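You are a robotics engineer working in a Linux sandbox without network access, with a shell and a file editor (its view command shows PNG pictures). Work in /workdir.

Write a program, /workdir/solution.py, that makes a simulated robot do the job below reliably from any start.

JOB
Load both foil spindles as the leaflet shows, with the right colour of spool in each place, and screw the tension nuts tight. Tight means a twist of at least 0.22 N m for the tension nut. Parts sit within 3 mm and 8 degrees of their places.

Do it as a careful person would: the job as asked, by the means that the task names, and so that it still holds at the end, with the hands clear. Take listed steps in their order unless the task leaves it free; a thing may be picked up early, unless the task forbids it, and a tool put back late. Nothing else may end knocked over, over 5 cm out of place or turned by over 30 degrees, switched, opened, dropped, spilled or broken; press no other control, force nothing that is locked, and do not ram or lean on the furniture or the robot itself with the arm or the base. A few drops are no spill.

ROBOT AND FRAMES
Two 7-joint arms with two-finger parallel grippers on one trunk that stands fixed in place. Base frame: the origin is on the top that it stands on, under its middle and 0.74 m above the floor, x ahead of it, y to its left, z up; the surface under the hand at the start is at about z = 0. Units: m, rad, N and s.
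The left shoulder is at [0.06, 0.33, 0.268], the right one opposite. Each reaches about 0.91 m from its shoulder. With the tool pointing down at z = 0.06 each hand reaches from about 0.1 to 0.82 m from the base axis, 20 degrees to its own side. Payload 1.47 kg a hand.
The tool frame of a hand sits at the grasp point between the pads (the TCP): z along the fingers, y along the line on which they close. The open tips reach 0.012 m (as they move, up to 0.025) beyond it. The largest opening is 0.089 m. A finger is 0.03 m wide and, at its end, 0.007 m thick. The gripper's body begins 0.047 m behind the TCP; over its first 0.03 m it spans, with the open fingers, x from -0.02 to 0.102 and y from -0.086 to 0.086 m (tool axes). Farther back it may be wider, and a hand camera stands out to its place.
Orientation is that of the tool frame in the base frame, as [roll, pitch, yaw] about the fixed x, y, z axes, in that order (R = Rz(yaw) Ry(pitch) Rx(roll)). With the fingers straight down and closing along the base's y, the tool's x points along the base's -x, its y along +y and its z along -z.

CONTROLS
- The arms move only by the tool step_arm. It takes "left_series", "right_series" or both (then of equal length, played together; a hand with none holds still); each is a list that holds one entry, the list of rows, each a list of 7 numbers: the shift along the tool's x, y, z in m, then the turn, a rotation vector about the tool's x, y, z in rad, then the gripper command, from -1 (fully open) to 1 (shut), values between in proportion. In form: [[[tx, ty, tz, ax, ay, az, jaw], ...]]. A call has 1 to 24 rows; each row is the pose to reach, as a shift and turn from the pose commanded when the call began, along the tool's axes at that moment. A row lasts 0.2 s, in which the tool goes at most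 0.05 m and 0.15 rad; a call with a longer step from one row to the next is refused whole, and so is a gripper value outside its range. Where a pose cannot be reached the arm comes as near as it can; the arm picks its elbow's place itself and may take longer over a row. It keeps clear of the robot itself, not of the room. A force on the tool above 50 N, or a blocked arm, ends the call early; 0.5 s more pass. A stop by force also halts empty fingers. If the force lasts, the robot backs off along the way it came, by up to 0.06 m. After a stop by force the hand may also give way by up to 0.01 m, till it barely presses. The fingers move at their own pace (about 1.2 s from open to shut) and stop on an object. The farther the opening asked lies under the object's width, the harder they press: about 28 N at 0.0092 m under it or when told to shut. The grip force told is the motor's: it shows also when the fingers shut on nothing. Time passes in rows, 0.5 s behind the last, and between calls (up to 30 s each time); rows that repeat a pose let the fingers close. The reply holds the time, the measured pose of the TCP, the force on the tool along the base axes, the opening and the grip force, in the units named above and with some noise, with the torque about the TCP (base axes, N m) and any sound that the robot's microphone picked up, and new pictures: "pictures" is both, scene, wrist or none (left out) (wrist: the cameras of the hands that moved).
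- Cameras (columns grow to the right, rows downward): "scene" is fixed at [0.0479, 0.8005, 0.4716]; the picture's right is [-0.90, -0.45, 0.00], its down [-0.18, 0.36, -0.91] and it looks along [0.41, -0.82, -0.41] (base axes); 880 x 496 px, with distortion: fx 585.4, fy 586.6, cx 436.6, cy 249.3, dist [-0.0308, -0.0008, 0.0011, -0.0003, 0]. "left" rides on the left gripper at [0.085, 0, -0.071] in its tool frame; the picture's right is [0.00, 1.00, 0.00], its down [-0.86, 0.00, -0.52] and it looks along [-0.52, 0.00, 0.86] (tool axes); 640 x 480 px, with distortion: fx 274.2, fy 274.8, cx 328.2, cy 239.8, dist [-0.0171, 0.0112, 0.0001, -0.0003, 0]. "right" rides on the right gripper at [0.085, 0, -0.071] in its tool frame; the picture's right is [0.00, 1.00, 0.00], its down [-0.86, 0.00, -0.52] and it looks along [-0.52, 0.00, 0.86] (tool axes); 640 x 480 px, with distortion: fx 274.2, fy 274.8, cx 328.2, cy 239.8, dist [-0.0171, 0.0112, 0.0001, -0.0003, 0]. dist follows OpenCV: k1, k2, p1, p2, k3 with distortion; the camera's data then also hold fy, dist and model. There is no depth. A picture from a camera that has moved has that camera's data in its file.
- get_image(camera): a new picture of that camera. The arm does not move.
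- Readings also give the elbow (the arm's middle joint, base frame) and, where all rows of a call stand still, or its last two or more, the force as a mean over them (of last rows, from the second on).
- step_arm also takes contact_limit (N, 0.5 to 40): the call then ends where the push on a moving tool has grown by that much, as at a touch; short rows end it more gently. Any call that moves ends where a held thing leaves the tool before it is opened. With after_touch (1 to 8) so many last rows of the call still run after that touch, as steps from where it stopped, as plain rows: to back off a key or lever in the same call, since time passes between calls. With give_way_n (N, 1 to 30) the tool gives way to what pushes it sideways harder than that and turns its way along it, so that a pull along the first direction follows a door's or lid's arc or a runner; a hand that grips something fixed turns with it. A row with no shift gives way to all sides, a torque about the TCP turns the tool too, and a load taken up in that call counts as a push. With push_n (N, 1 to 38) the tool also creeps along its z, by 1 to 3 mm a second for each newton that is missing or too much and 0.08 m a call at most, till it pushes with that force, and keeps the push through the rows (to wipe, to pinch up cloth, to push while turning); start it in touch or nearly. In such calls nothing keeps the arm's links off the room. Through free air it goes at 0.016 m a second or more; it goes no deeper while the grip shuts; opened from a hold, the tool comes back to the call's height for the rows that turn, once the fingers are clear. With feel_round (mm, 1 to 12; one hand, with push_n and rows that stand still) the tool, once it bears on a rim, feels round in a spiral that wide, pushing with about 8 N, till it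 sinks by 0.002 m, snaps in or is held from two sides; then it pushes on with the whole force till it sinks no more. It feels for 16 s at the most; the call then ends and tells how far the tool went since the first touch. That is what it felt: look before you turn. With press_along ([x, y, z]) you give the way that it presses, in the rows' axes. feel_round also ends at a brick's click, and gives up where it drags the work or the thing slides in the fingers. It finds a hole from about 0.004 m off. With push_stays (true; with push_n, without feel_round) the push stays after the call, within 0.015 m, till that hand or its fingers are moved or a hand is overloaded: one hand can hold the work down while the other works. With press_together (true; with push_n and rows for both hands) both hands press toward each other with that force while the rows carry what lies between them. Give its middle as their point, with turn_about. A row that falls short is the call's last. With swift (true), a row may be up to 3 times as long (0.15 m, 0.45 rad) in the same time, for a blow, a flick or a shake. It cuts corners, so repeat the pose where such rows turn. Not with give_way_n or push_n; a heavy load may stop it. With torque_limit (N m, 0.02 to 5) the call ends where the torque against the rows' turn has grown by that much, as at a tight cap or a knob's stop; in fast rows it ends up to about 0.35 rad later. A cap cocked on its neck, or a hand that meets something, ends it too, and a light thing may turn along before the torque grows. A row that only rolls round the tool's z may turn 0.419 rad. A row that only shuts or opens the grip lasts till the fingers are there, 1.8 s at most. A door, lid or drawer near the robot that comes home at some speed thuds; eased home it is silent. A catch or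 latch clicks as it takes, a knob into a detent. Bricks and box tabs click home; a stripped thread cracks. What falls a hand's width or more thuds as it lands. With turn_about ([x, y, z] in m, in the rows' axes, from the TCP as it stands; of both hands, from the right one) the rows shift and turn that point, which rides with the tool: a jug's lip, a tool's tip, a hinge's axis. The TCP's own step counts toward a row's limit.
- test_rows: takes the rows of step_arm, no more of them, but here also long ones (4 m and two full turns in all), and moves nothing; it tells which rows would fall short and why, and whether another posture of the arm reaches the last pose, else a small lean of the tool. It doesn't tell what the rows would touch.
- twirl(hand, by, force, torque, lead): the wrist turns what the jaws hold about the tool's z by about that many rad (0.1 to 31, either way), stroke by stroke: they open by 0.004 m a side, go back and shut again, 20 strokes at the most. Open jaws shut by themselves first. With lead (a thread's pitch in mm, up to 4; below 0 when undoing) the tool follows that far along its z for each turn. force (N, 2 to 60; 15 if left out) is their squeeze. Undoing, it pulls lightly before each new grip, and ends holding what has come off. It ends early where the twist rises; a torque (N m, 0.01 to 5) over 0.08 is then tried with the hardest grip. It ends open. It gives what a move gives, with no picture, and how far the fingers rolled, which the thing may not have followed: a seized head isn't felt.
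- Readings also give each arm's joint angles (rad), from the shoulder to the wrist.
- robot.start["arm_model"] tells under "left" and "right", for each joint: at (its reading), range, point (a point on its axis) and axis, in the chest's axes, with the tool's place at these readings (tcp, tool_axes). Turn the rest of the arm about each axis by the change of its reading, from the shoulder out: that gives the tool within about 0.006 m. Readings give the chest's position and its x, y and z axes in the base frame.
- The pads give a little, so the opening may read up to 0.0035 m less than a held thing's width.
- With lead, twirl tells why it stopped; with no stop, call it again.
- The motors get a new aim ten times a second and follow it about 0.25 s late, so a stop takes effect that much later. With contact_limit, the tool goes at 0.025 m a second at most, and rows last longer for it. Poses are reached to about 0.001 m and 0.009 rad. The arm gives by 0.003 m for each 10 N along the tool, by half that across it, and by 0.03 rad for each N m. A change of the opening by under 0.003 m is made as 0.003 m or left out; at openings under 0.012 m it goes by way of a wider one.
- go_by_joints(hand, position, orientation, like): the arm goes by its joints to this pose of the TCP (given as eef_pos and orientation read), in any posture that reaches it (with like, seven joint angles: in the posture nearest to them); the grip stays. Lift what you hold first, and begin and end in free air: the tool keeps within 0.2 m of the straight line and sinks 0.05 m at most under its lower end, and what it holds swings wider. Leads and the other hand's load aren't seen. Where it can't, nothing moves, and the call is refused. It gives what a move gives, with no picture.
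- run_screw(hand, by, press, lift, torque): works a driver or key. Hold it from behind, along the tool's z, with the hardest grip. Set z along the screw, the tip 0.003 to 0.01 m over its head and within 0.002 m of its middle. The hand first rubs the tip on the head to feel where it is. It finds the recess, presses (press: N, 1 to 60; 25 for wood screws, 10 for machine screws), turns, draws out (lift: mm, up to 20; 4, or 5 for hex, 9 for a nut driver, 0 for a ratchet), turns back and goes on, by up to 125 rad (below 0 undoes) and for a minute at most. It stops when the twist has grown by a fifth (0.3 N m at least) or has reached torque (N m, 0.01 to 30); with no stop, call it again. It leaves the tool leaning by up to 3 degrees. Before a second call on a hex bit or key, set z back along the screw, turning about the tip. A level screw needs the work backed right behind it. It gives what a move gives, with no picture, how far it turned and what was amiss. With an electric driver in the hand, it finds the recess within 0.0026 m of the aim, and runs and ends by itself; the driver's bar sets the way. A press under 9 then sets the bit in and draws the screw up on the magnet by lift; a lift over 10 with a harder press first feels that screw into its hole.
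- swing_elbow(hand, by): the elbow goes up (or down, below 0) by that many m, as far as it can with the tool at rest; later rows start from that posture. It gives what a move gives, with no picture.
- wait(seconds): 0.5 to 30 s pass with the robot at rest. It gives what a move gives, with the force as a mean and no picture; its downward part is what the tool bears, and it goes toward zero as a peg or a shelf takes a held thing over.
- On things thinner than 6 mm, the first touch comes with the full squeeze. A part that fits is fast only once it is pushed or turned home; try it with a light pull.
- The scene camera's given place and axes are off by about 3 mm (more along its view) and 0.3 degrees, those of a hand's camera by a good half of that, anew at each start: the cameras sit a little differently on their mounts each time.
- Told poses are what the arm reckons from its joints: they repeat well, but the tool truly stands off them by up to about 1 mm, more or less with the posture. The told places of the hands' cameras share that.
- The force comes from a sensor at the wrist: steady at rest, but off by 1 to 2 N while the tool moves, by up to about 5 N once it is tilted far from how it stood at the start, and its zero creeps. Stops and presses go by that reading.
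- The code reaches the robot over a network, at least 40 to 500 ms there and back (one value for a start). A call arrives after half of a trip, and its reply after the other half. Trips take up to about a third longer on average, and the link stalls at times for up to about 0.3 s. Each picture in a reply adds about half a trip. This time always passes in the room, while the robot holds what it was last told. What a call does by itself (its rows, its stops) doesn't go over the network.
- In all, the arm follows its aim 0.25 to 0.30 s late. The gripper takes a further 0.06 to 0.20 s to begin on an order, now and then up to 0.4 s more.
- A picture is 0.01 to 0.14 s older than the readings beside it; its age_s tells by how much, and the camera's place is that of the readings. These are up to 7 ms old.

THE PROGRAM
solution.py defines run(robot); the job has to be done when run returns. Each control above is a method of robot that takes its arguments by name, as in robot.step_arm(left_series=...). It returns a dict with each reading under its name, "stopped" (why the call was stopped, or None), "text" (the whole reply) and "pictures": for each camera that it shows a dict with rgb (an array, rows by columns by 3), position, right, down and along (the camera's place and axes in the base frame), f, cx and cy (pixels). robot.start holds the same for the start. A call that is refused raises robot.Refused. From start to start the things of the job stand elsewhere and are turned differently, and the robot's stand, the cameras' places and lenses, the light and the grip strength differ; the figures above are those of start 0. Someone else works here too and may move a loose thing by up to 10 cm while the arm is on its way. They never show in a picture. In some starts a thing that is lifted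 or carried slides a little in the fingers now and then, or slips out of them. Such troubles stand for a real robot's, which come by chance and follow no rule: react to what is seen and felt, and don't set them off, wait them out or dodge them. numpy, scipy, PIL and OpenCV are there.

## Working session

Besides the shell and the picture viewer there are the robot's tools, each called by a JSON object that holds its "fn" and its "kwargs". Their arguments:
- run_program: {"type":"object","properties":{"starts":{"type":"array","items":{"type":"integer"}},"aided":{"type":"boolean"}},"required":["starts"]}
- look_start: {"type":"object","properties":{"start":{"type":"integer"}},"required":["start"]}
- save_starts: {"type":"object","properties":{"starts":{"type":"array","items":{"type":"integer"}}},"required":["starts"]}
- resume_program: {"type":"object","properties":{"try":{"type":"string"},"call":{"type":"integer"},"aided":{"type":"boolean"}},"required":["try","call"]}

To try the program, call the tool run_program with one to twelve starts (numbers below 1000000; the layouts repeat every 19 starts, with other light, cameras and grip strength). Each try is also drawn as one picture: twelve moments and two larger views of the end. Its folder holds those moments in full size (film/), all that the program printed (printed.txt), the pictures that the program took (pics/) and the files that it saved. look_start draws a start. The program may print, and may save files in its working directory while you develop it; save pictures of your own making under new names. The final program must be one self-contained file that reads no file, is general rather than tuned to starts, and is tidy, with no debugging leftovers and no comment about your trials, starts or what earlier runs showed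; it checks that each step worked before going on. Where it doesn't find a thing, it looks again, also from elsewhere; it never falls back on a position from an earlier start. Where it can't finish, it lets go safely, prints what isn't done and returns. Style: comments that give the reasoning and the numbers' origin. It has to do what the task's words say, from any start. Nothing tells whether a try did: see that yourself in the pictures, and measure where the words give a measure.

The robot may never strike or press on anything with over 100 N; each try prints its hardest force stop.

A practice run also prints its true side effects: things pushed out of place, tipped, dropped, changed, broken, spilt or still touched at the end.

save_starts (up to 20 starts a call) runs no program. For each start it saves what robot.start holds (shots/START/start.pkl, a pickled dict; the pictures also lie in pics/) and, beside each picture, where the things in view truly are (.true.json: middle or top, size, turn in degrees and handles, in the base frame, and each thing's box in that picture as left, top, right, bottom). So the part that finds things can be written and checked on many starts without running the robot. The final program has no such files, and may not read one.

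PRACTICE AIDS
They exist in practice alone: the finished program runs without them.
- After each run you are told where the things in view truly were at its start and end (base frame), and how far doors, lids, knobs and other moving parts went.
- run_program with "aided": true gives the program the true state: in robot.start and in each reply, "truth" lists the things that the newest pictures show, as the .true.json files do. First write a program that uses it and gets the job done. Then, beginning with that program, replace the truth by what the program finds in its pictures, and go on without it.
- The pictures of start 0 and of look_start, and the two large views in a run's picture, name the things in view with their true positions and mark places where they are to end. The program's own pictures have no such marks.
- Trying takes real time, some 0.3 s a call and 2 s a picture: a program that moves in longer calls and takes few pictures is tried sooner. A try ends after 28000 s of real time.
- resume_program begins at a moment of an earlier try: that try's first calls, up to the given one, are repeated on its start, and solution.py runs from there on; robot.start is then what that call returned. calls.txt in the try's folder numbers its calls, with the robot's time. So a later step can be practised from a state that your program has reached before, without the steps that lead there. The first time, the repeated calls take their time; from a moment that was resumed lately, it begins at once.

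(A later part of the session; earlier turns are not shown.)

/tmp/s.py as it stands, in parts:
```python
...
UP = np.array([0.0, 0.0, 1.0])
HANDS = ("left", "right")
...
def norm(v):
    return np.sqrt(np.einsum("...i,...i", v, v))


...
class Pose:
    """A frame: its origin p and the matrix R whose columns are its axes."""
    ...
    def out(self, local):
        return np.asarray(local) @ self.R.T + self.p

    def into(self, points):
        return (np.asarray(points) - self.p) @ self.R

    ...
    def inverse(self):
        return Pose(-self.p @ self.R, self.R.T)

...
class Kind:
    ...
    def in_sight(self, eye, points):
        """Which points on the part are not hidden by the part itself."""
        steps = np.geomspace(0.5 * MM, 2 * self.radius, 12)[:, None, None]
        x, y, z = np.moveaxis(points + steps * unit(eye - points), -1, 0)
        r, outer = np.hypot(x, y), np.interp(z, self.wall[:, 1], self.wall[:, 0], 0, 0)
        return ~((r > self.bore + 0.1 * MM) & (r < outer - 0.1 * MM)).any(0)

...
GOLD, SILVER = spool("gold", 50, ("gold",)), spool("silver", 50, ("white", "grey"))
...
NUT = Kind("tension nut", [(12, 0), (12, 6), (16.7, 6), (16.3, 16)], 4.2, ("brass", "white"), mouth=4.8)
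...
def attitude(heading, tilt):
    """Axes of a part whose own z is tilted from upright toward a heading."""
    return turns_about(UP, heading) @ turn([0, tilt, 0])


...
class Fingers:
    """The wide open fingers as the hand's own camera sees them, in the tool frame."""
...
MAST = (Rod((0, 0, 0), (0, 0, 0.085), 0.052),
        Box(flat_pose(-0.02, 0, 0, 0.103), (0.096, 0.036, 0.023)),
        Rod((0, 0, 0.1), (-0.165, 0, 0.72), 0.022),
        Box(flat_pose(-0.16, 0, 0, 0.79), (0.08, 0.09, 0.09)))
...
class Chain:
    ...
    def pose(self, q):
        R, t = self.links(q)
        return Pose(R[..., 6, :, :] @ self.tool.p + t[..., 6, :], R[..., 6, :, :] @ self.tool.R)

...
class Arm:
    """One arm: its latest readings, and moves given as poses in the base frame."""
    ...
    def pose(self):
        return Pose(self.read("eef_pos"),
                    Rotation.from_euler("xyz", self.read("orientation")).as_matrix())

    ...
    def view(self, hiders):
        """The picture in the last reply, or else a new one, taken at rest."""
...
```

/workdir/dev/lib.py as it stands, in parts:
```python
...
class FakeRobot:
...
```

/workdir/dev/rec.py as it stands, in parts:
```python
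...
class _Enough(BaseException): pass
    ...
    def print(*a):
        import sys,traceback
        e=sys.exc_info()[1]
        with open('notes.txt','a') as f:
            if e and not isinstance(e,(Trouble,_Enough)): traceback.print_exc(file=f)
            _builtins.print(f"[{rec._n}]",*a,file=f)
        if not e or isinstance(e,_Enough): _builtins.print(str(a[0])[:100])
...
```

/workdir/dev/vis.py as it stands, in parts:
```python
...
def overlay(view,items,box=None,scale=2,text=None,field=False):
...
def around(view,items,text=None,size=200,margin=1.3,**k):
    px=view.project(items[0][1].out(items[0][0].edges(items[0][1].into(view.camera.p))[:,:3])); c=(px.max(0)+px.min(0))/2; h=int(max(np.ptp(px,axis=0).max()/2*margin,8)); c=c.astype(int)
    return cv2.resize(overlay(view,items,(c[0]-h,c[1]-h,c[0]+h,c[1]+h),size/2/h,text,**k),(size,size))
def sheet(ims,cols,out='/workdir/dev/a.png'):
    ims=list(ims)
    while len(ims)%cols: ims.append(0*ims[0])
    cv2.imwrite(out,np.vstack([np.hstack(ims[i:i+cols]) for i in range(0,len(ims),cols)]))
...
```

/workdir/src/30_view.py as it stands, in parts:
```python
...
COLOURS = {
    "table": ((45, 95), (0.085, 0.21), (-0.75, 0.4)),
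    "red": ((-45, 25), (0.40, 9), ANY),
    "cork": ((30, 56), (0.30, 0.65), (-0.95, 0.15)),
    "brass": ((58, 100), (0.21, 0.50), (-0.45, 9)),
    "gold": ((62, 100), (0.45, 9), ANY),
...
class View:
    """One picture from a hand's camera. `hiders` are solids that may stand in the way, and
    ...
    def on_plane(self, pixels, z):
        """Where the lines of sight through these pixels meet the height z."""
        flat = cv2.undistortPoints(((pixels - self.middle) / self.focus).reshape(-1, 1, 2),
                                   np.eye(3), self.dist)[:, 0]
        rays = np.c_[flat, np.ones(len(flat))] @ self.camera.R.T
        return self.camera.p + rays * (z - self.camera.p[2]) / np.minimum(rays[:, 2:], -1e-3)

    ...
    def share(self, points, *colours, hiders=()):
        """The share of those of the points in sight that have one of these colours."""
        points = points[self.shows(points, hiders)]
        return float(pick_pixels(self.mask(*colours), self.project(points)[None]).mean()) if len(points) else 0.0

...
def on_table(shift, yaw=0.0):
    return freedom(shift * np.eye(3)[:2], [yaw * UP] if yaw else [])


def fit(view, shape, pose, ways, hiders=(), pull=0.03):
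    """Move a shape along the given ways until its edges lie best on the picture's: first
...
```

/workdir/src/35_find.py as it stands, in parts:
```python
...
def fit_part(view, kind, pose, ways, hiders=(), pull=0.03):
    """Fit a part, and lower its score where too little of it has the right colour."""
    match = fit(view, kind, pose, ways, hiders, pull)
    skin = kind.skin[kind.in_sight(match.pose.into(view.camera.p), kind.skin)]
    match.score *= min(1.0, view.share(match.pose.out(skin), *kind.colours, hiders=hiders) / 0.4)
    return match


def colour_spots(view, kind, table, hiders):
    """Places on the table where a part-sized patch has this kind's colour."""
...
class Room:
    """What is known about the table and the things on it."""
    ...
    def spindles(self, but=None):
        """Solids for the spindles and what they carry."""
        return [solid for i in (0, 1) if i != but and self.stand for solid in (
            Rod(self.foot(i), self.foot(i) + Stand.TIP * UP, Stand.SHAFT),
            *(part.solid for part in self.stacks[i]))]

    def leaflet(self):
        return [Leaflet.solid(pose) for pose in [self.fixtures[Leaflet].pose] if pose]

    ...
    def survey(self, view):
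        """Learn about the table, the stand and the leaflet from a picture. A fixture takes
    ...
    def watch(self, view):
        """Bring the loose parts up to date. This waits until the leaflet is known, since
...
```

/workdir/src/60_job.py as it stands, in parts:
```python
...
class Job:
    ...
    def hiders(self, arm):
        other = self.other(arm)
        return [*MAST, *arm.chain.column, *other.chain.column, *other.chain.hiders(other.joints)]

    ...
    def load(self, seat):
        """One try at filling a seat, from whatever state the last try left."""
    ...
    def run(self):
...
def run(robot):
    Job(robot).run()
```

```bash
cd /workdir/dev && cat lib.py && cat > nolog.py <<'E'
"""Views of a try that has no recorder log: the tool's pose follows from the told camera."""
from vis import *
import json,glob,pickle
def views_of(run,limit=None):
    no=run.split('start')[-1]; st=pickle.load(open(f'/workdir/shots/{no}/start.pkl','rb'))
    arms={s:Arm(FakeRobot(st),s) for s in HANDS}; told={}
    for s,a in arms.items(): a.view([]); told[s]=a.pose.inverse()@View(st['pictures'][s]).camera
    for f in sorted(glob.glob(run+'/pics/*.png'),key=lambda f:int(f.split('/')[-1].split('_')[0]))[:limit]:
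        s=f[:-4].split('_')[-1]
        if s=='scene': continue
        p=json.load(open(f[:-4]+'.json')); p['rgb']=cv2.imread(f)[...,::-1].copy()
        tool=View(p).camera@told[s].inverse(); a=arms[s]
        v=View(p,tool@a.mount,Fingers.hiders(tool,0.089)+list(MAST)+[c for b in arms.values() for c in b.chain.column],a.table_tone)
        v.name=f.split('/')[-1][:-4]; v.tool=tool; v.side=s; v.arms=arms
        yield v
E
cat > t70.py <<'E'
from nolog import *
room=Room(); g=np.array([0.48,-0.097,0.025])
for v in views_of('/workdir/runs/025_start4115',40):
    room.survey(v); room.watch(v)
    near=[(p.kind.name,p.pose.p.round(3).tolist(),round(p.evidence)) for p in room.loose if norm(p.pose.p-g)<0.06]
    hid=room.leaflet()+room.spindles()
    m=fit_part(v,GOLD,Pose(g,np.eye(3)),on_table(0.005),hid); m0=fit(v,GOLD,Pose(g,np.eye(3)),on_table(0.005),hid)
    sp=colour_spots(v,GOLD,room.table,hid)
    print(v.name,'tool z %.2f'%v.tool.p[2],near,'fit %.2f/%.2f seen %.2f ev %.0f'%(m.score,m0.score,m.seen,m.evidence),'spots',sp.round(3).tolist(),room.table.box.pose.p.round(2),room.table.box.half.round(2))
E
python3 t70.py
```

```text
"""Loads the src pieces into one namespace."""
import glob,sys
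for _f in sorted(glob.glob('/workdir/src/*.py')): exec(compile(open(_f).read(),_f,'exec'))
np.set_printoptions(precision=4,suppress=True,linewidth=170)
class FakeRobot:
    class Refused(Exception): pass
    def __init__(s,start): s.start=start
000_left tool z 0.27 [] fit 0.00/0.00 seen 0.00 ev 0 spots [] [0.44 0.45 0.  ] [0.14 0.22 9.  ]
000_right tool z 0.31 [('gold spool', [0.479, -0.097, 0.025], 142)] fit 0.64/0.64 seen 1.00 ev 142 spots [[0.466, -0.091, 0.035]] [0.5  0.07 0.  ] [0.25 0.6  9.  ]
002_right tool z 0.34 [('gold spool', [0.48, -0.094, 0.025], 117)] fit 0.57/0.57 seen 1.00 ev 118 spots [[0.468, -0.1, 0.035]] [0.39 0.07 0.  ] [0.36 0.6  9.  ]
005_right tool z 0.34 [('gold spool', [0.481, -0.093, 0.025], 185)] fit 0.64/0.64 seen 0.92 ev 185 spots [[0.488, -0.104, 0.035]] [0.35 0.07 0.  ] [0.39 0.6  9.  ]
007_right tool z 0.34 [('gold spool', [0.481, -0.093, 0.025], 185)] fit 0.00/0.00 seen 0.00 ev 0 spots [] [0.35 0.07 0.  ] [0.4 0.6 9. ]
010_left tool z 0.34 [('gold spool', [0.481, -0.093, 0.025], 185)] fit 0.00/0.00 seen 0.00 ev 0 spots [] [0.35 0.07 0.  ] [0.4 0.6 9. ]
018_left tool z 0.09 [('gold spool', [0.481, -0.093, 0.025], 185)] fit 0.69/0.69 seen 0.94 ev 316 spots [[0.46, -0.092, 0.035]] [0.35 0.07 0.  ] [0.4 0.6 9. ]
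020_left tool z 0.03 [('gold spool', [0.481, -0.093, 0.025], 185)] fit 0.72/0.72 seen 0.19 ev 80 spots [[0.436, -0.088, 0.035]] [0.35 0.07 0.  ] [0.4 0.6 9. ]
027_left tool z 0.21 [('gold spool', [0.481, -0.093, 0.025], 185)] fit 0.73/0.73 seen 0.66 ev 180 spots [[0.472, -0.072, 0.035]] [0.35 0.07 0.  ] [0.4 0.6 9. ]
033_left tool z 0.07 [('gold spool', [0.481, -0.093, 0.025], 185)] fit 0.00/0.00 seen 0.00 ev 0 spots [] [0.35 0.07 0.  ] [0.4 0.6 9. ]
044_right tool z 0.09 [('silver spool', [0.48, -0.094, 0.025], 320)] fit 0.42/0.65 seen 1.00 ev 153 spots [[0.48, -0.112, 0.035]] [0.35 0.07 0.  ] [0.4 0.6 9. ]
046_right tool z 0.03 [('silver spool', [0.48, -0.094, 0.025], 320)] fit 0.68/0.68 seen 0.53 ev 270 spots [[0.48, -0.116, 0.035]] [0.35 0.07 0.  ] [0.4 0.6 9. ]
052_right tool z 0.21 [('silver spool', [0.48, -0.094, 0.025], 320)] fit 0.26/0.27 seen 0.94 ev 28 spots [[0.492, -0.084, 0.035]] [0.35 0.07 0.  ] [0.4 0.6 9. ]
058_right tool z 0.07 [('silver spool', [0.48, -0.094, 0.025], 320)] fit 0.00/0.00 seen 0.00 ev 0 spots [] [0.35 0.07 0.  ] [0.4 0.6 9. ]
068_left tool z 0.09 [('silver spool', [0.48, -0.094, 0.025], 320)] fit 0.00/0.00 seen 0.00 ev 0 spots [] [0.35 0.07 0.  ] [0.4 0.6 9. ]
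070_left tool z 0.03 [('silver spool', [0.48, -0.094, 0.025], 320)] fit 0.00/0.00 seen 0.00 ev 0 spots [] [0.35 0.07 0.  ] [0.4 0.6 9. ]
077_left tool z 0.21 [('silver spool', [0.48, -0.094, 0.025], 320)] fit 0.70/0.70 seen 1.00 ev 246 spots [[0.472, -0.072, 0.035]] [0.35 0.07 0.  ] [0.4 0.6 9. ]
083_left tool z 0.07 [('silver spool', [0.48, -0.094, 0.025], 320)] fit 0.00/0.00 seen 0.00 ev 0 spots [] [0.35 0.07 0.  ] [0.4 0.6 9. ]
094_right tool z 0.09 [('silver spool', [0.48, -0.094, 0.025], 320)] fit 0.00/0.00 seen 0.00 ev 0 spots [] [0.35 0.07 0.  ] [0.4 0.6 9. ]
096_right tool z 0.03 [('silver spool', [0.48, -0.094, 0.025], 320)] fit 0.00/0.00 seen 0.00 ev 0 spots [] [0.35 0.07 0.  ] [0.4 0.6 9. ]
105_right tool z 0.21 [('silver spool', [0.48, -0.094, 0.025], 320)] fit 0.00/0.08 seen 0.36 ev -38 spots [] [0.35 0.07 0.  ] [0.4  0.61 9.  ]
111_right tool z 0.05 [('silver spool', [0.48, -0.094, 0.025], 320)] fit 0.00/0.00 seen 0.00 ev 0 spots [[0.336, 0.232, 0.035]] [0.35 0.07 0.  ] [0.4  0.61 9.  ]
117_right tool z 0.34 [('silver spool', [0.48, -0.094, 0.025], 320)] fit 0.66/0.66 seen 1.00 ev 145 spots [[0.476, -0.08, 0.035]] [0.35 0.07 0.  ] [0.4  0.61 9.  ]
119_right tool z 0.34 [('silver spool', [0.48, -0.094, 0.025], 320)] fit 0.00/0.00 seen 0.00 ev 0 spots [] [0.35 0.07 0.  ] [0.4  0.61 9.  ]
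124_left tool z 0.34 [('silver spool', [0.48, -0.094, 0.025], 320)] fit 0.00/0.00 seen 0.00 ev 0 spots [] [0.35 0.07 0.  ] [0.4  0.61 9.  ]
128_right tool z 0.34 [('silver spool', [0.48, -0.094, 0.025], 320)] fit 0.64/0.64 seen 1.00 ev 157 spots [[0.492, -0.104, 0.035]] [0.35 0.07 0.  ] [0.4  0.61 9.  ]
131_left tool z 0.34 [('silver spool', [0.48, -0.094, 0.025], 320)] fit 0.00/0.00 seen 0.00 ev 0 spots [] [0.35 0.07 0.  ] [0.4  0.61 9.  ]
135_right tool z 0.34 [('silver spool', [0.48, -0.094, 0.025], 320)] fit 0.10/0.14 seen 1.00 ev -31 spots [[0.504, -0.088, 0.035]] [0.35 0.07 0.  ] [0.4  0.61 9.  ]
137_left tool z 0.34 [('silver spool', [0.48, -0.094, 0.025], 320)] fit 0.00/0.00 seen 0.00 ev 0 spots [] [0.35 0.07 0.  ] [0.4 0.6 9. ]
140_right tool z 0.34 [('silver spool', [0.48, -0.094, 0.025], 320)] fit 0.61/0.61 seen 1.00 ev 113 spots [[0.472, -0.108, 0.035]] [0.35 0.07 0.  ] [0.4 0.6 9. ]
142_right tool z 0.34 [('silver spool', [0.48, -0.094, 0.025], 320)] fit 0.00/0.00 seen 0.00 ev 0 spots [] [0.35 0.07 0.  ] [0.4 0.6 9. ]
146_left tool z 0.34 [('silver spool', [0.48, -0.094, 0.025], 320)] fit 0.00/0.00 seen 0.00 ev 0 spots [] [0.35 0.07 0.  ] [0.4 0.6 9. ]
149_right tool z 0.34 [('silver spool', [0.48, -0.094, 0.025], 320)] fit 0.60/0.60 seen 1.00 ev 125 spots [[0.488, -0.088, 0.035]] [0.35 0.07 0.  ] [0.4 0.6 9. ]
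154_left tool z 0.34 [('silver spool', [0.48, -0.094, 0.025], 320)] fit 0.00/0.00 seen 0.00 ev 0 spots [] [0.35 0.07 0.  ] [0.4 0.6 9. ]
156_right tool z 0.34 [('silver spool', [0.48, -0.094, 0.025], 320)] fit 0.62/0.62 seen 1.00 ev 123 spots [[0.48, -0.096, 0.035]] [0.35 0.07 0.  ] [0.4 0.6 9. ]
158_right tool z 0.34 [('silver spool', [0.48, -0.094, 0.025], 320)] fit 0.00/0.00 seen 0.00 ev 0 spots [] [0.35 0.07 0.  ] [0.4 0.6 9. ]
162_right tool z 0.34 [('silver spool', [0.48, -0.094, 0.025], 320)] fit 0.61/0.61 seen 1.00 ev 98 spots [[0.48, -0.116, 0.035]] [0.35 0.07 0.  ] [0.4 0.6 9. ]
164_left tool z 0.34 [('silver spool', [0.48, -0.094, 0.025], 320)] fit 0.24/0.24 seen 1.00 ev 12 spots [[0.468, -0.08, 0.035]] [0.35 0.07 0.  ] [0.4 0.6 9. ]
166_left tool z 0.34 [('silver spool', [0.48, -0.094, 0.025], 320)] fit 0.00/0.00 seen 0.00 ev 0 spots [] [0.35 0.07 0.  ] [0.4 0.6 9. ]
```

```bash
cd /workdir/dev && cat > t71.py <<'E'
from nolog import *
g=np.array([0.48,-0.095,0.025]); ims=[]
for v in views_of('/workdir/runs/025_start4115',14):
    if v.name in('044_right','052_right','018_left'):
        P=Pose(g,np.eye(3))
        ims.append(around(v,[(GOLD,P)],v.name,size=400,margin=1.8))
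        skin=P.out(GOLD.skin[GOLD.in_sight(P.into(v.camera.p),GOLD.skin)])
        print(v.name,{c:round(v.share(skin,c),2) for c in COLOURS})
sheet(ims,3)
E
python3 t71.py
```

```text
018_left {'table': 0.06, 'red': 0.0, 'cork': 0.0, 'brass': 0.0, 'gold': 0.92, 'green': 0.0, 'teal': 0.0, 'blue': 0.0, 'black': 0.0, 'grey': 0.0, 'white': 0.0}
044_right {'table': 0.03, 'red': 0.0, 'cork': 0.0, 'brass': 0.12, 'gold': 0.25, 'green': 0.0, 'teal': 0.0, 'blue': 0.0, 'black': 0.0, 'grey': 0.0, 'white': 0.56}
052_right {'table': 0.03, 'red': 0.0, 'cork': 0.0, 'brass': 0.01, 'gold': 0.38, 'green': 0.0, 'teal': 0.0, 'blue': 0.0, 'black': 0.51, 'grey': 0.0, 'white': 0.0}
```

View /workdir/dev/a.png

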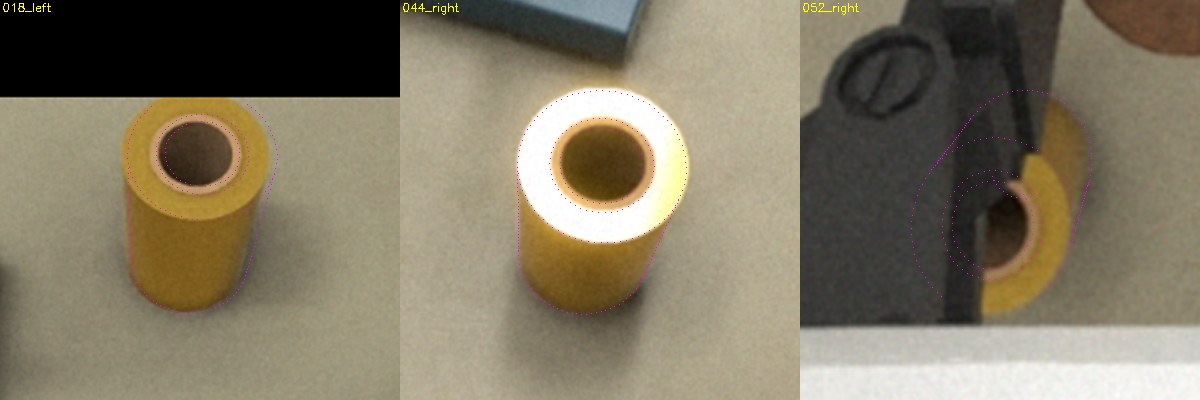

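```bash
cd /workdir/dev && sed -n 640,720p ../runs/025_start4115/calls.txt | awk '{printf "%s:%s:%s ", $1,$2,substr($4,1,2) substr($5,1,8)}'; echo; cat > t72.py <<'E'
from nolog import *
import sys
run=sys.argv[1]; vs=list(views_of(run))[-int(sys.argv[2]):][:int(sys.argv[3])]
ims=[]
for v in vs:
    print(v.name,v.tool.p.round(3),'lean %.0f'%np.degrees(np.arcsin(v.tool.R[2,0])))
    ims.append(overlay(v,[],(178,140,478,400),1,v.name))
sheet(ims,6)
E
python3 t72.py /workdir/runs/025_start91476 30 30
```

```text
640:1407.2:st 641:1411.6:go 642:1412.4:st 643:1415.0:go 644:1415.8:st 645:1420.1:go 646:1420.9:st 647:1424.8:go 648:1425.5:st 649:1428.3:go 650:1429.0:st 651:1432.3:go 652:1434.5:go 653:1435.3:st 654:1437.6:go 655:1438.4:st 656:1448.4:go 657:1450.8:go 658:1453.1:go 659:1454.8:go 660:1457.1:go 661:1457.9:st 662:1460.0:go 663:1460.8:st 664:1465.6:go 665:1469.0:go 666:1469.7:st 667:1477.8:go 668:1480.2:go 669:1482.6:go 670:1483.4:st 671:1489.7:go 672:1491.2:go 673:1493.0:go 674:1493.8:st 675:1497.8:go 676:1498.6:st 677:1504.4:go 678:1506.7:go 679:1508.1:go 680:1515.1:go 681:1518.7:go 682:1519.6:go 683:1520.7:go 684:1521.7:go 685:1522.7:go 686:1523.8:go 687:1524.8:go 688:1525.8:go 689:1526.9:go 690:1528.0:go 691:1528.9:go 692:1530.8:go 693:1531.8:go 694:1533.6:go 695:1535.3:st 696:1538.7:go 697:1539.5:st 698:1542.8:go 699:1545.3:go 700:1546.2:st 701:1549.6:go 702:1552.2:go 703:1553.0:st 704:1556.0:go 705:1556.8:st 706:1560.4:go 707:1561.2:st 708:1565.6:go 709:1566.4:st 710:1569.4:go 711:1570.2:st 712:1577.1:go 713:1579.7:go 714:1582.7:go 715:1585.3:go 716:1587.0:go 717:1588.3:go 718:1589.5:go 719:1590.3:st 720:1593.8:go 
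366_right [ 0.2   -0.119  0.212] lean 58
371_right [ 0.191 -0.152  0.163] lean 58
377_left [0.486 0.226 0.089] lean 40
379_left [0.484 0.227 0.03 ] lean 40
385_left [ 0.246 -0.114  0.218] lean 40
389_left [ 0.271 -0.09   0.193] lean 40
395_right [ 0.276 -0.085  0.216] lean -0
430_right [-0.084 -0.287  0.09 ] lean -30
432_right [-0.084 -0.288  0.031] lean -30
438_right [-0.191 -0.174  0.34 ] lean 4
445_right [-0.126 -0.315  0.087] lean 58
447_right [-0.126 -0.315  0.027] lean 58
460_right [0.272 0.074 0.091] lean -30
470_left [0.31  0.084 0.086] lean 58
473_left [0.274 0.078 0.09 ] lean -30
477_left [0.308 0.088 0.086] lean 58
483_right [0.274 0.079 0.09 ] lean -30
486_right [0.309 0.087 0.089] lean 49
492_left [0.275 0.077 0.091] lean -30
497_left [0.308 0.088 0.087] lean 58
501_left [0.274 0.079 0.091] lean -30
507_right [0.308 0.088 0.089] lean 49
509_right [0.309 0.082 0.029] lean 49
513_right [0.31  0.082 0.089] lean 49
515_right [0.308 0.088 0.029] lean 49
523_left [0.304 0.09  0.091] lean -43
525_left [0.305 0.091 0.031] lean -43
531_left [ 0.228 -0.146  0.215] lean 49
535_left [ 0.198 -0.164  0.192] lean 49
539_left [ 0.185 -0.171  0.215] lean 0
```

View /workdir/dev/a.png

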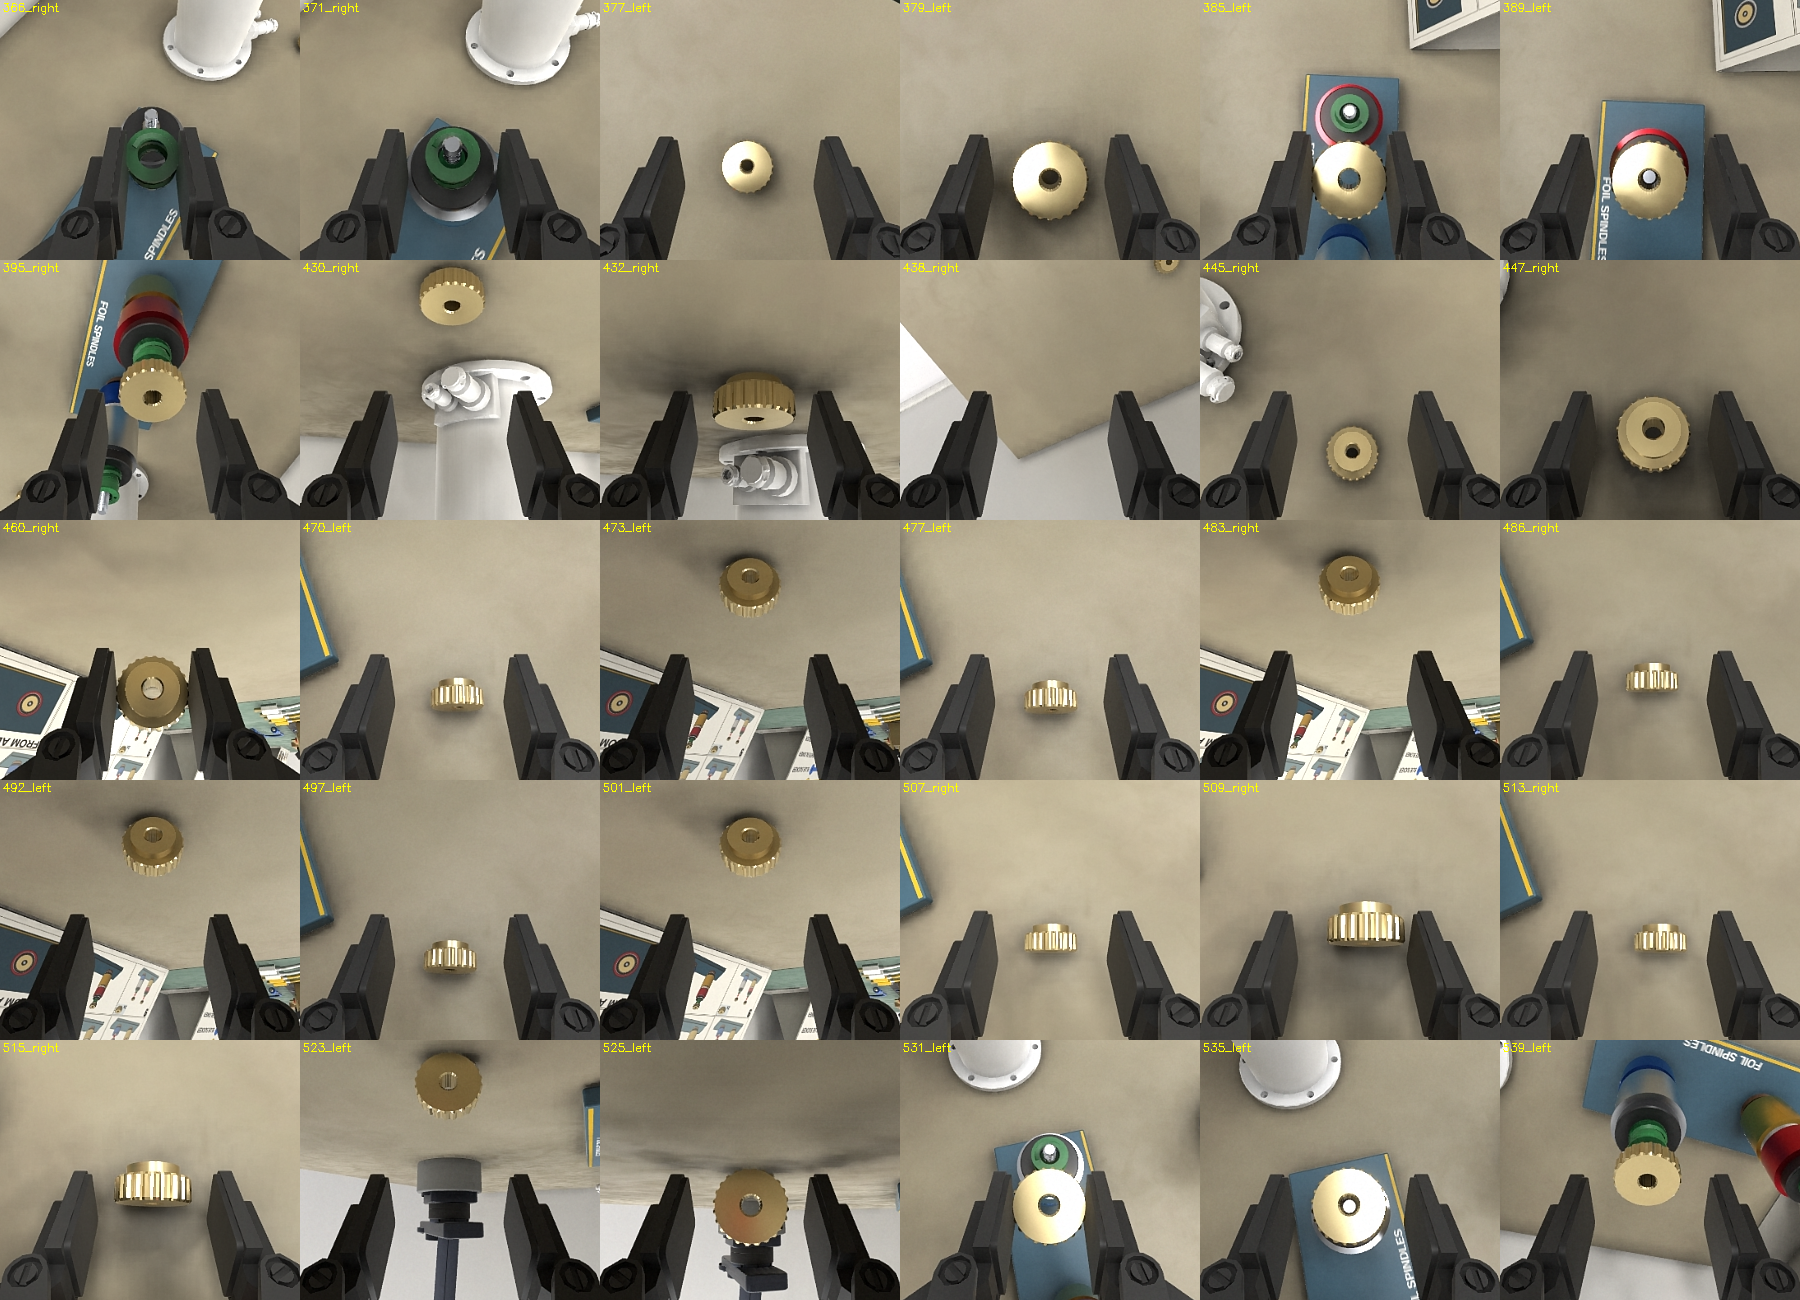

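```bash
cd /workdir/dev && python3 t72.py /workdir/runs/025_start166570 24 24 && cp a.png b.png && cat > t73.py <<'E'
from nolog import *
ims=[]
for v in views_of('/workdir/runs/025_start91476'):
    if v.name in('470_left','477_left','486_right','497_left','507_right','509_right'):
        h=np.cross(v.tool.R[:,1],UP); h=np.arctan2(h[1],h[0])
        c=v.on_plane(np.array([[333,315.]]) if 'left' in v.name else np.array([[333,303.]]),0.0167)[0]
        for dh in (0,np.pi):
            m=fit(v,NUT,Pose(c,attitude(h+dh,np.pi/2)),on_table(0.012,0.2))
            ims.append(around(v,[(NUT,m.pose)],'%s %.2f %.0f'%(v.name,m.score,m.agreement),size=300,margin=1.5))
        ims.append(around(v,[(NUT,m.pose)],'',size=300,margin=1.5,field=True))
sheet(ims,6)
E
python3 t73.py
```

```text
300_right [ 0.396 -0.481  0.029] lean 40
308_right [ 0.442 -0.012  0.217] lean 40
312_right [0.451 0.021 0.192] lean 40
317_right [0.452 0.026 0.215] lean 0
350_right [0.259 0.311 0.089] lean 40
352_right [0.259 0.311 0.029] lean 40
357_right [ 0.431 -0.133  0.217] lean 41
361_right [ 0.448 -0.103  0.198] lean 40
365_right [ 0.451 -0.098  0.215] lean 0
369_right [ 0.478 -0.141  0.211] lean 58
371_right [ 0.458 -0.109  0.183] lean 58
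377_right [ 0.257 -0.107  0.091] lean -30
384_right [ 0.452 -0.098  0.216] lean 0
388_right [ 0.287 -0.136  0.087] lean 58
393_right [ 0.261 -0.115  0.091] lean -30
396_right [ 0.286 -0.139  0.087] lean 58
399_right [ 0.26  -0.116  0.09 ] lean -30
403_right [ 0.286 -0.138  0.087] lean 58
413_left [ 0.262 -0.116  0.091] lean -30
427_right [ 0.285 -0.139  0.089] lean 49
429_right [ 0.285 -0.138  0.029] lean 49
442_right [ 0.448 -0.096  0.218] lean -43
448_right [ 0.441 -0.091  0.195] lean -45
454_right [ 0.451 -0.097  0.215] lean 0
```

View /workdir/dev/a.png

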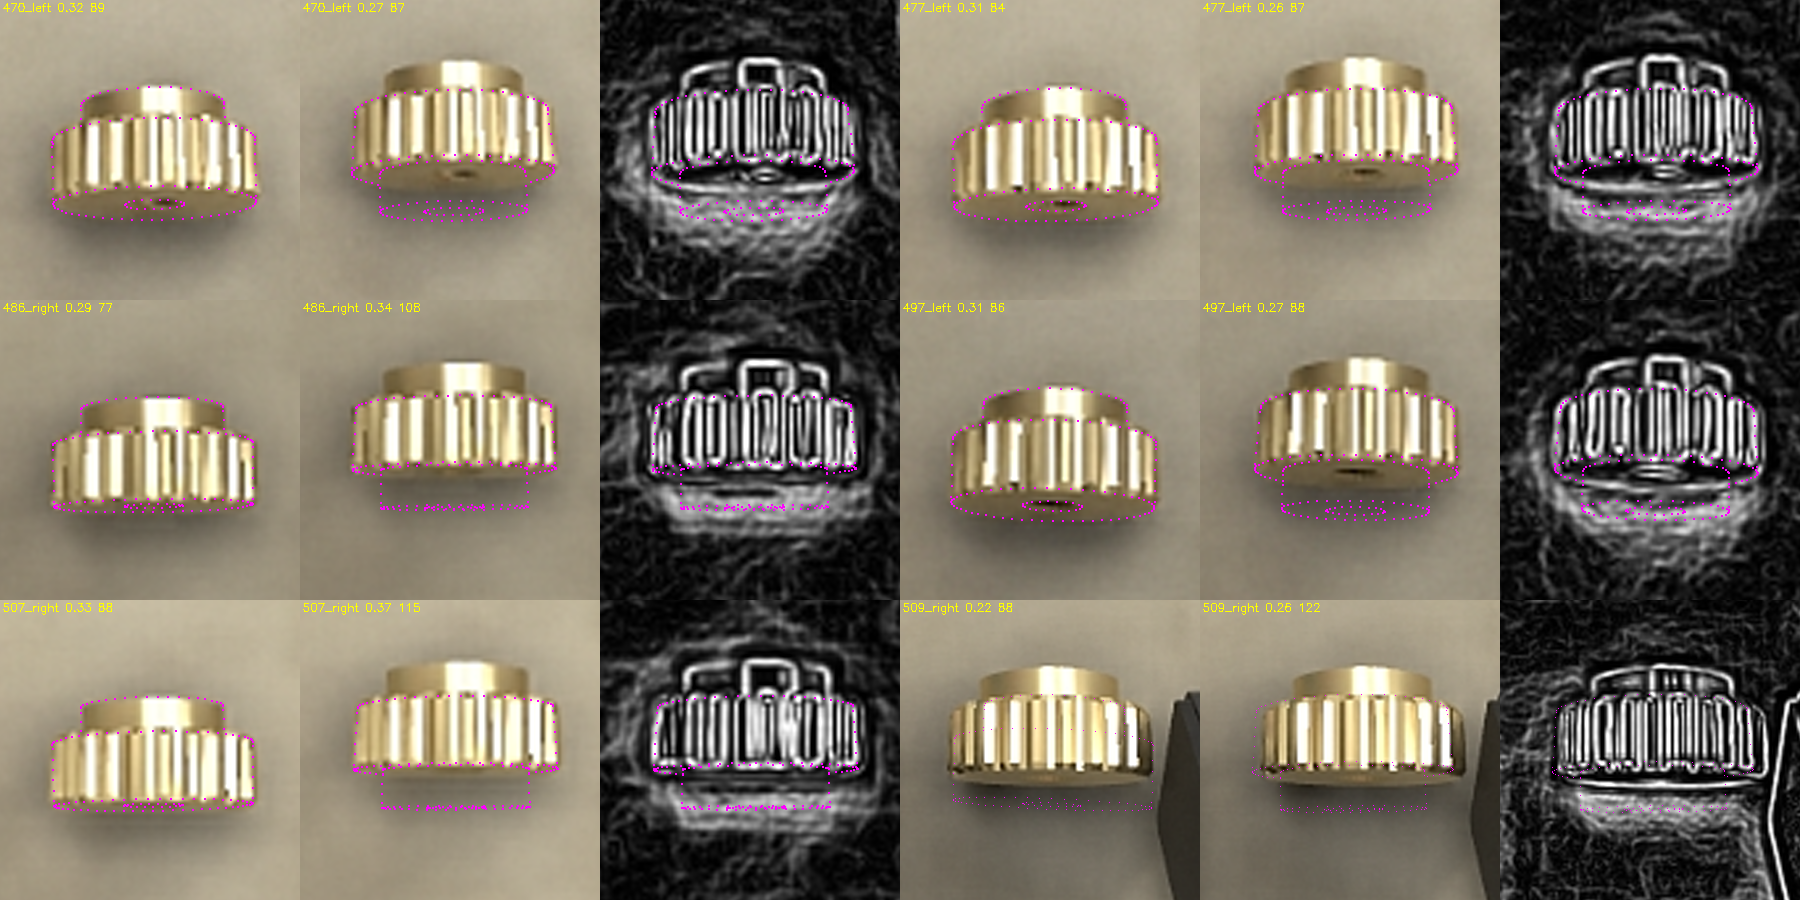

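View /workdir/dev/b.png

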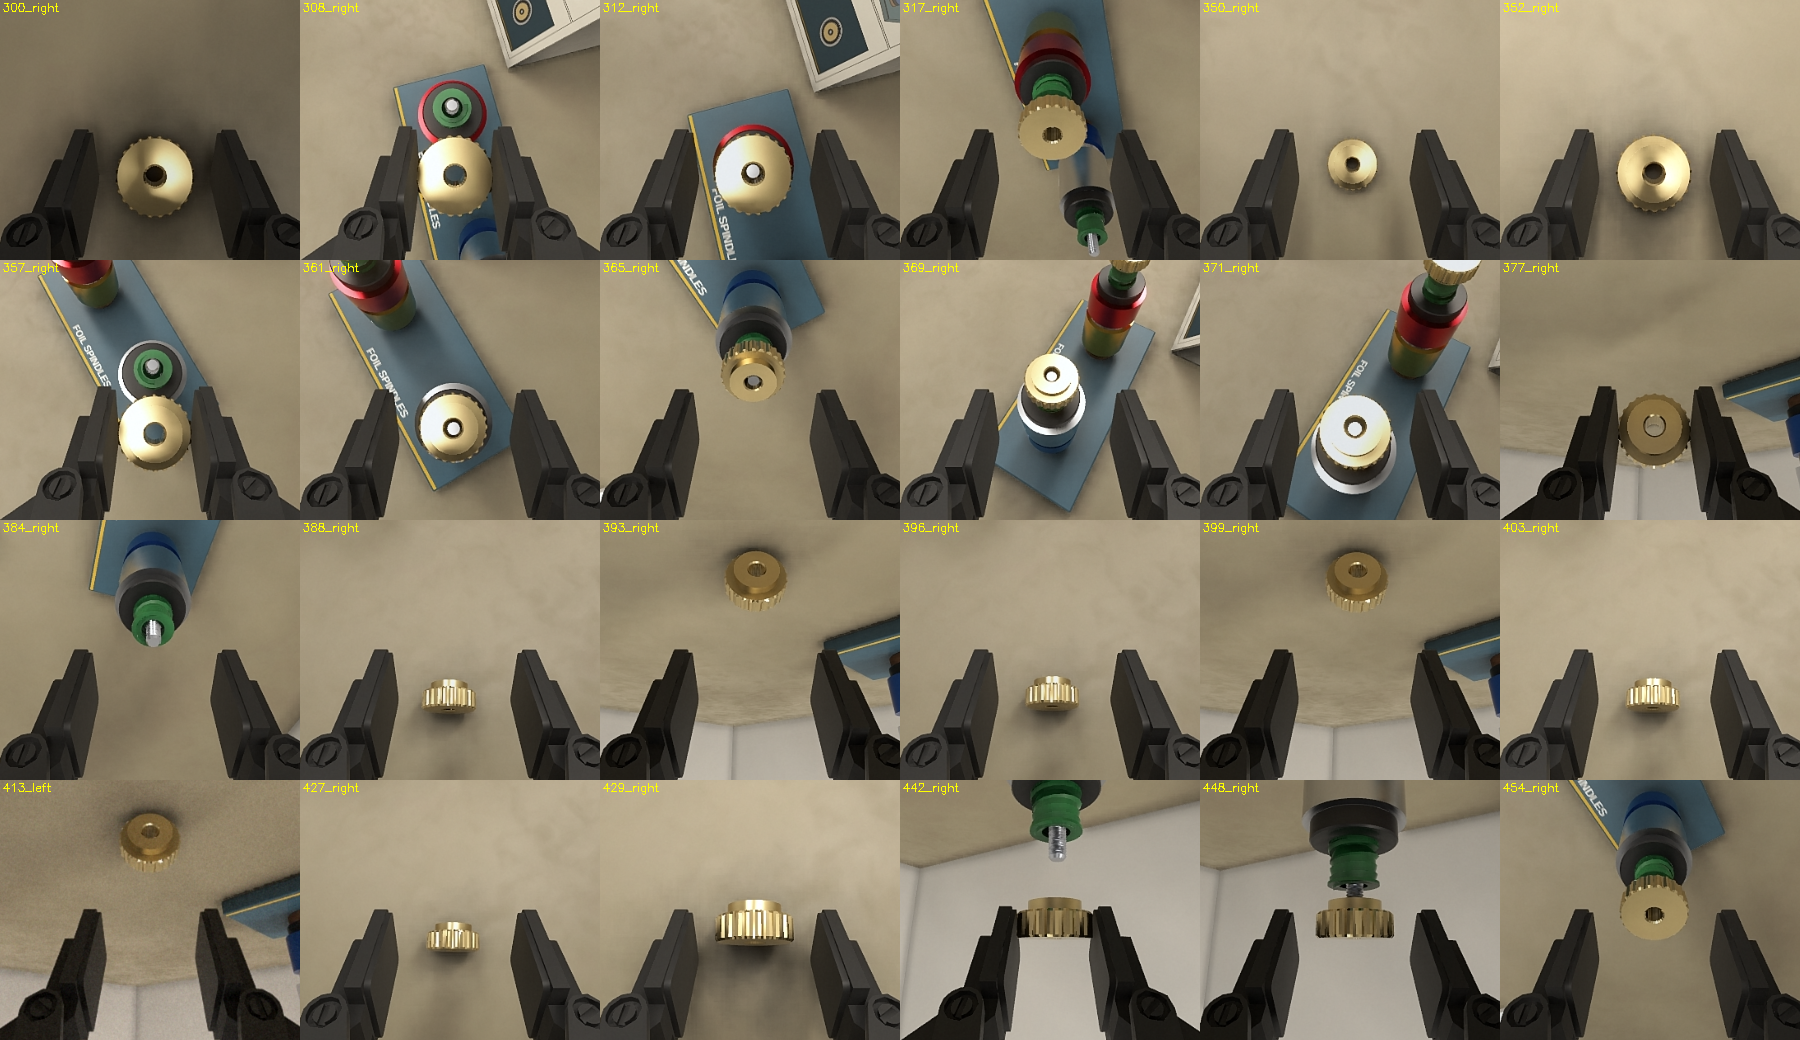

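```bash
cd /workdir/dev && for f in t56 t57 t58 t59 t60 t61; do echo "--- $f"; cat $f.py; done | cut -c1-220; awk '$1>=600 && $1<=763{printf "%s", substr($4,1,1)} END{print ""}' ../runs/025_start4115/calls.txt; head -3 ../runs/025_start4115/calls.txt; grep -v "go_by_joints$\|step_arm$" ../runs/025_start4115/calls.txt | head
```

```text
--- t56
from t55 import *
name,k={'n':('tension nut',NUT),'c':('end cone',CONE)}[sys.argv[1]]
rows=[]
for tag in ('021/139','021/146','021/138','021/148','019/122','019/125','018/109','018/96','022/135','022/145','022/149','022/151','022/161','022/146','019/116','019/119','019/120','019/130'):
    for v,t in close_views(tag,name,dmax=0.55):
        if 4<t['tilt']<176: continue
        P=np.array(t['centre']); tl=np.pi*(t['tilt']>90)
        if (k is CONE and P[2]>0.012) or v.width<2*k.radius+0.005 or norm(v.camera.p-P)<0.14: continue
        a,b=[fit(v,k,Pose(P,attitude(0,x)),on_table(0.008)) for x in (tl,np.pi-tl)]
        if a.seen<0.75 or a.score<0.3: continue
        rows.append((t['tilt']>90,norm(v.camera.p-P),np.degrees(np.arccos(unit(v.camera.p-P)[2])),a.score,b.score,a.length,b.length))
R=np.array(rows); np.save('/tmp/rows_'+sys.argv[1],R)
for up in (0,1):
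  for d0,d1 in ((0,.25),(.25,.6)):
    for a0,a1 in ((0,15),(15,90)):
        S=R[(R[:,0]==up)&(R[:,1]>d0)&(R[:,1]<=d1)&(R[:,2]>=a0)&(R[:,2]<a1)]
        if len(S): print('flipped' if up else 'upright',d1,a0,a1,len(S),*[np.percentile((S[:,4]-b)*S[:,6]/((S[:,3]-b)*S[:,5]),[50,90,100]).round(2) for b in (0.2,0.1,0.0)])
--- t57
import lib
from lib import *
src=open('/workdir/src/55_holds.py').read().replace("return Part(kind, Pose(middles[best], R)) if covered[best] > 4 * MM else None","return Part(kind, Pose(middles[best], R),covered[best])")
exec(src)
for kind in (DISC,CONE,DOUBLE,SPRING,NUT):
    for tilt in kind.rests():
      for to in kind.rests():
        part=Part(kind,Pose(np.array([.4,0,kind.depth(tilt)]),attitude(0.3,tilt)))
        o=['%d:%.1f'%(round(np.degrees(np.arcsin((places[0]@held.pose.inverse()).R[2,0]))),held.evidence*1e3) for held,places in ways_to_take(part,to)]
        if o: print(kind.name,round(np.degrees(tilt)),'->',round(np.degrees(to)),' '.join(dict.fromkeys(o)))
--- t58
"""t58.py RUN/START first last KIND: replay, with each close fit of this kind"""
from replay import *
import vis
m,r=load(sys.argv[1],int(sys.argv[3])+1); m.print=lambda *a:None; K=getattr(m,sys.argv[4]); ims=[]
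f0=m.fit
def fit(view,shape,pose,*a,**k):
    x=f0(view,shape,pose,*a,**k); who=sys._getframe(1).f_code.co_name; who2=sys._getframe(2).f_code.co_name
    if shape is K and r.n>=int(sys.argv[2]) and who2!='find_parts' and who!='look':
        t='%d %s s%.2f e%d t%d z%.0f d%.0f'%(r.n,who[:3],x.score,x.evidence,np.degrees(np.arccos(x.pose.R[2,2])),x.pose.p[2]*1e3,1e3*m.norm(x.pose.p-pose.p))
        ims.append(vis.around(view,[(K,x.pose)],t))
    return x
m.fit=fit
job=play(m.Job(r)); print(len(ims)); vis.sheet(ims[:30],6,sys.argv[5] if len(sys.argv)>5 else '/workdir/dev/a.png')
--- t59
"""how inspect's two ways up compare, on all close oblique views of a top part on a spindle"""
from t55 import *
for name,k in (('end cone',CONE),('tension nut',NUT)):
  out={}
  for tag in sys.argv[1:]:
    L=log(glob.glob('/workdir/runs/'+tag.replace('/','_start'))[0])
    for v,t in close_views(tag,name,dmax=0.33):
        P=np.array(t['centre']); tl=np.pi*(t['tilt']>90); z=round(P[2]*1e3)
        if z not in (37,125,171,170,172,164) or norm(v.tool.p-P)<0.05: continue
        if any(norm(np.subtract(u['centre'],P)[:2])<0.03 and u['centre'][2]>P[2]+0.003 for u in L[v.n][2]['truth']): continue
        held=[u for u in L[v.n][2]['truth'] if norm(u['centre']-v.tool.p)<0.04]
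        hid=[Rod(P*[1,1,0],P*[1,1,0]+0.169*UP,0.006)]+[Rod(u['centre']-u['size'][2]/2*UP,u['centre']+u['size'][2]/2*UP,u['size'][0]/2) for u in held]
        a,b=[fit_part(v,k,Pose(P,attitude(0,x)),freedom(np.diag([0.002,0.002,0.012])),hid) for x in (tl,np.pi-tl)]
        if a.seen>0.6: out.setdefault((z,round(t['tilt'],-1)),[]).append((a.score,b.evidence/a.evidence,abs(a.pose.p[2]-P[2])*1e3))
  for key,x in out.items(): x=np.array(x); print(name,key,len(x),np.percentile(x[:,0],[0,10,50]).round(2),np.percentile(x[:,1],[50,90,100]).round(2),np.percentile(x[:,2],[50,90,100]).round(1))
--- t60
"""strict end check from the logged truth"""
from show import *
NAME={'gold spool':'wide foil spool','silver spool':'wide foil spool','red spool':'narrow foil spool','blue spool':'narrow foil spool'}
for tag in sys.argv[1:]:
  for d in sorted(glob.glob('/workdir/runs/%s_*'%tag)):
    L=log(d); last={}; stand=None
    for n,kw,r in L:
        T=r.get('truth') or []
        stand=next((t for t in T if t['name']=='spindle stand'),stand)
        if not stand: continue
        S=flat_pose(*stand['centre'][:2],np.radians(stand['yaw']))
        for i,s in enumerate(seats()):
            P=S.out(Stand.FEET[s.spindle])+UP*(0.164 if s.kind is NUT else s.height)
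            for t in T:
                if t['name']==NAME.get(s.kind.name,s.kind.name) and norm(t['centre']-P)<0.012:
                    e=abs(t['tilt']-np.degrees(s.tilt)); e=min(e,180-e) if s.kind.two_way else e
                    last[i]=(norm(t['centre']-P)*1e3,e)
    a=np.array(list(last.values())); print(d.split('/')[-1],len(last),'max off %.1f mm, %d deg'%tuple(a.max(0)),end=' | ')
  print()
--- t61
from show import *
for tag in sys.argv[1:]:
  for d in sorted(glob.glob('/workdir/runs/%s_*'%tag)):
    L=log(d); o=''; tot=0
    for n,kw,r in L:
        if kw.get('torque_limit')==0.15:
            rows=(kw.get('left_series') or kw['right_series'])[0]
            if r['stopped']:
                k=int(r['stopped'].split('row ')[1].split()[0]); tot+=rows[k-1][5]; o+=' %.1fS'%(tot/2/np.pi); tot=0
            else: tot+=rows[-1][5]
        if kw.get('torque_limit')==0.3 and tot: o+=' %.1f-'%(tot/2/np.pi); tot=0
    print(d.split('start')[-1],o,end=' | ')
  print()
gsgsgsggsggsgggggsgsgsgsgsgsgsgsgsgsggsgsgsgsgsgsgsggsgsgggggsgsggsgggsgggsgsggggggggggggggggggsgsggsggsgsgsgsgsgggggggsgsgsgsgsgsgggggsgsgsgsgsgsggsgsgsgggsggggg
1 3.5 s go_by_joints
2 4.3 s step_arm
3 6.8 s go_by_joints
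```

```bash
cd /workdir && cat > solution.py <<'E'
import pickle
def run(robot):
    pickle.dump(robot.start, open('st.pkl','wb'))
    print(robot.start['text'][:1500])
    for c in ('scene','right','left'): robot.get_image(camera=c)
E
```

```text
(no output)
```

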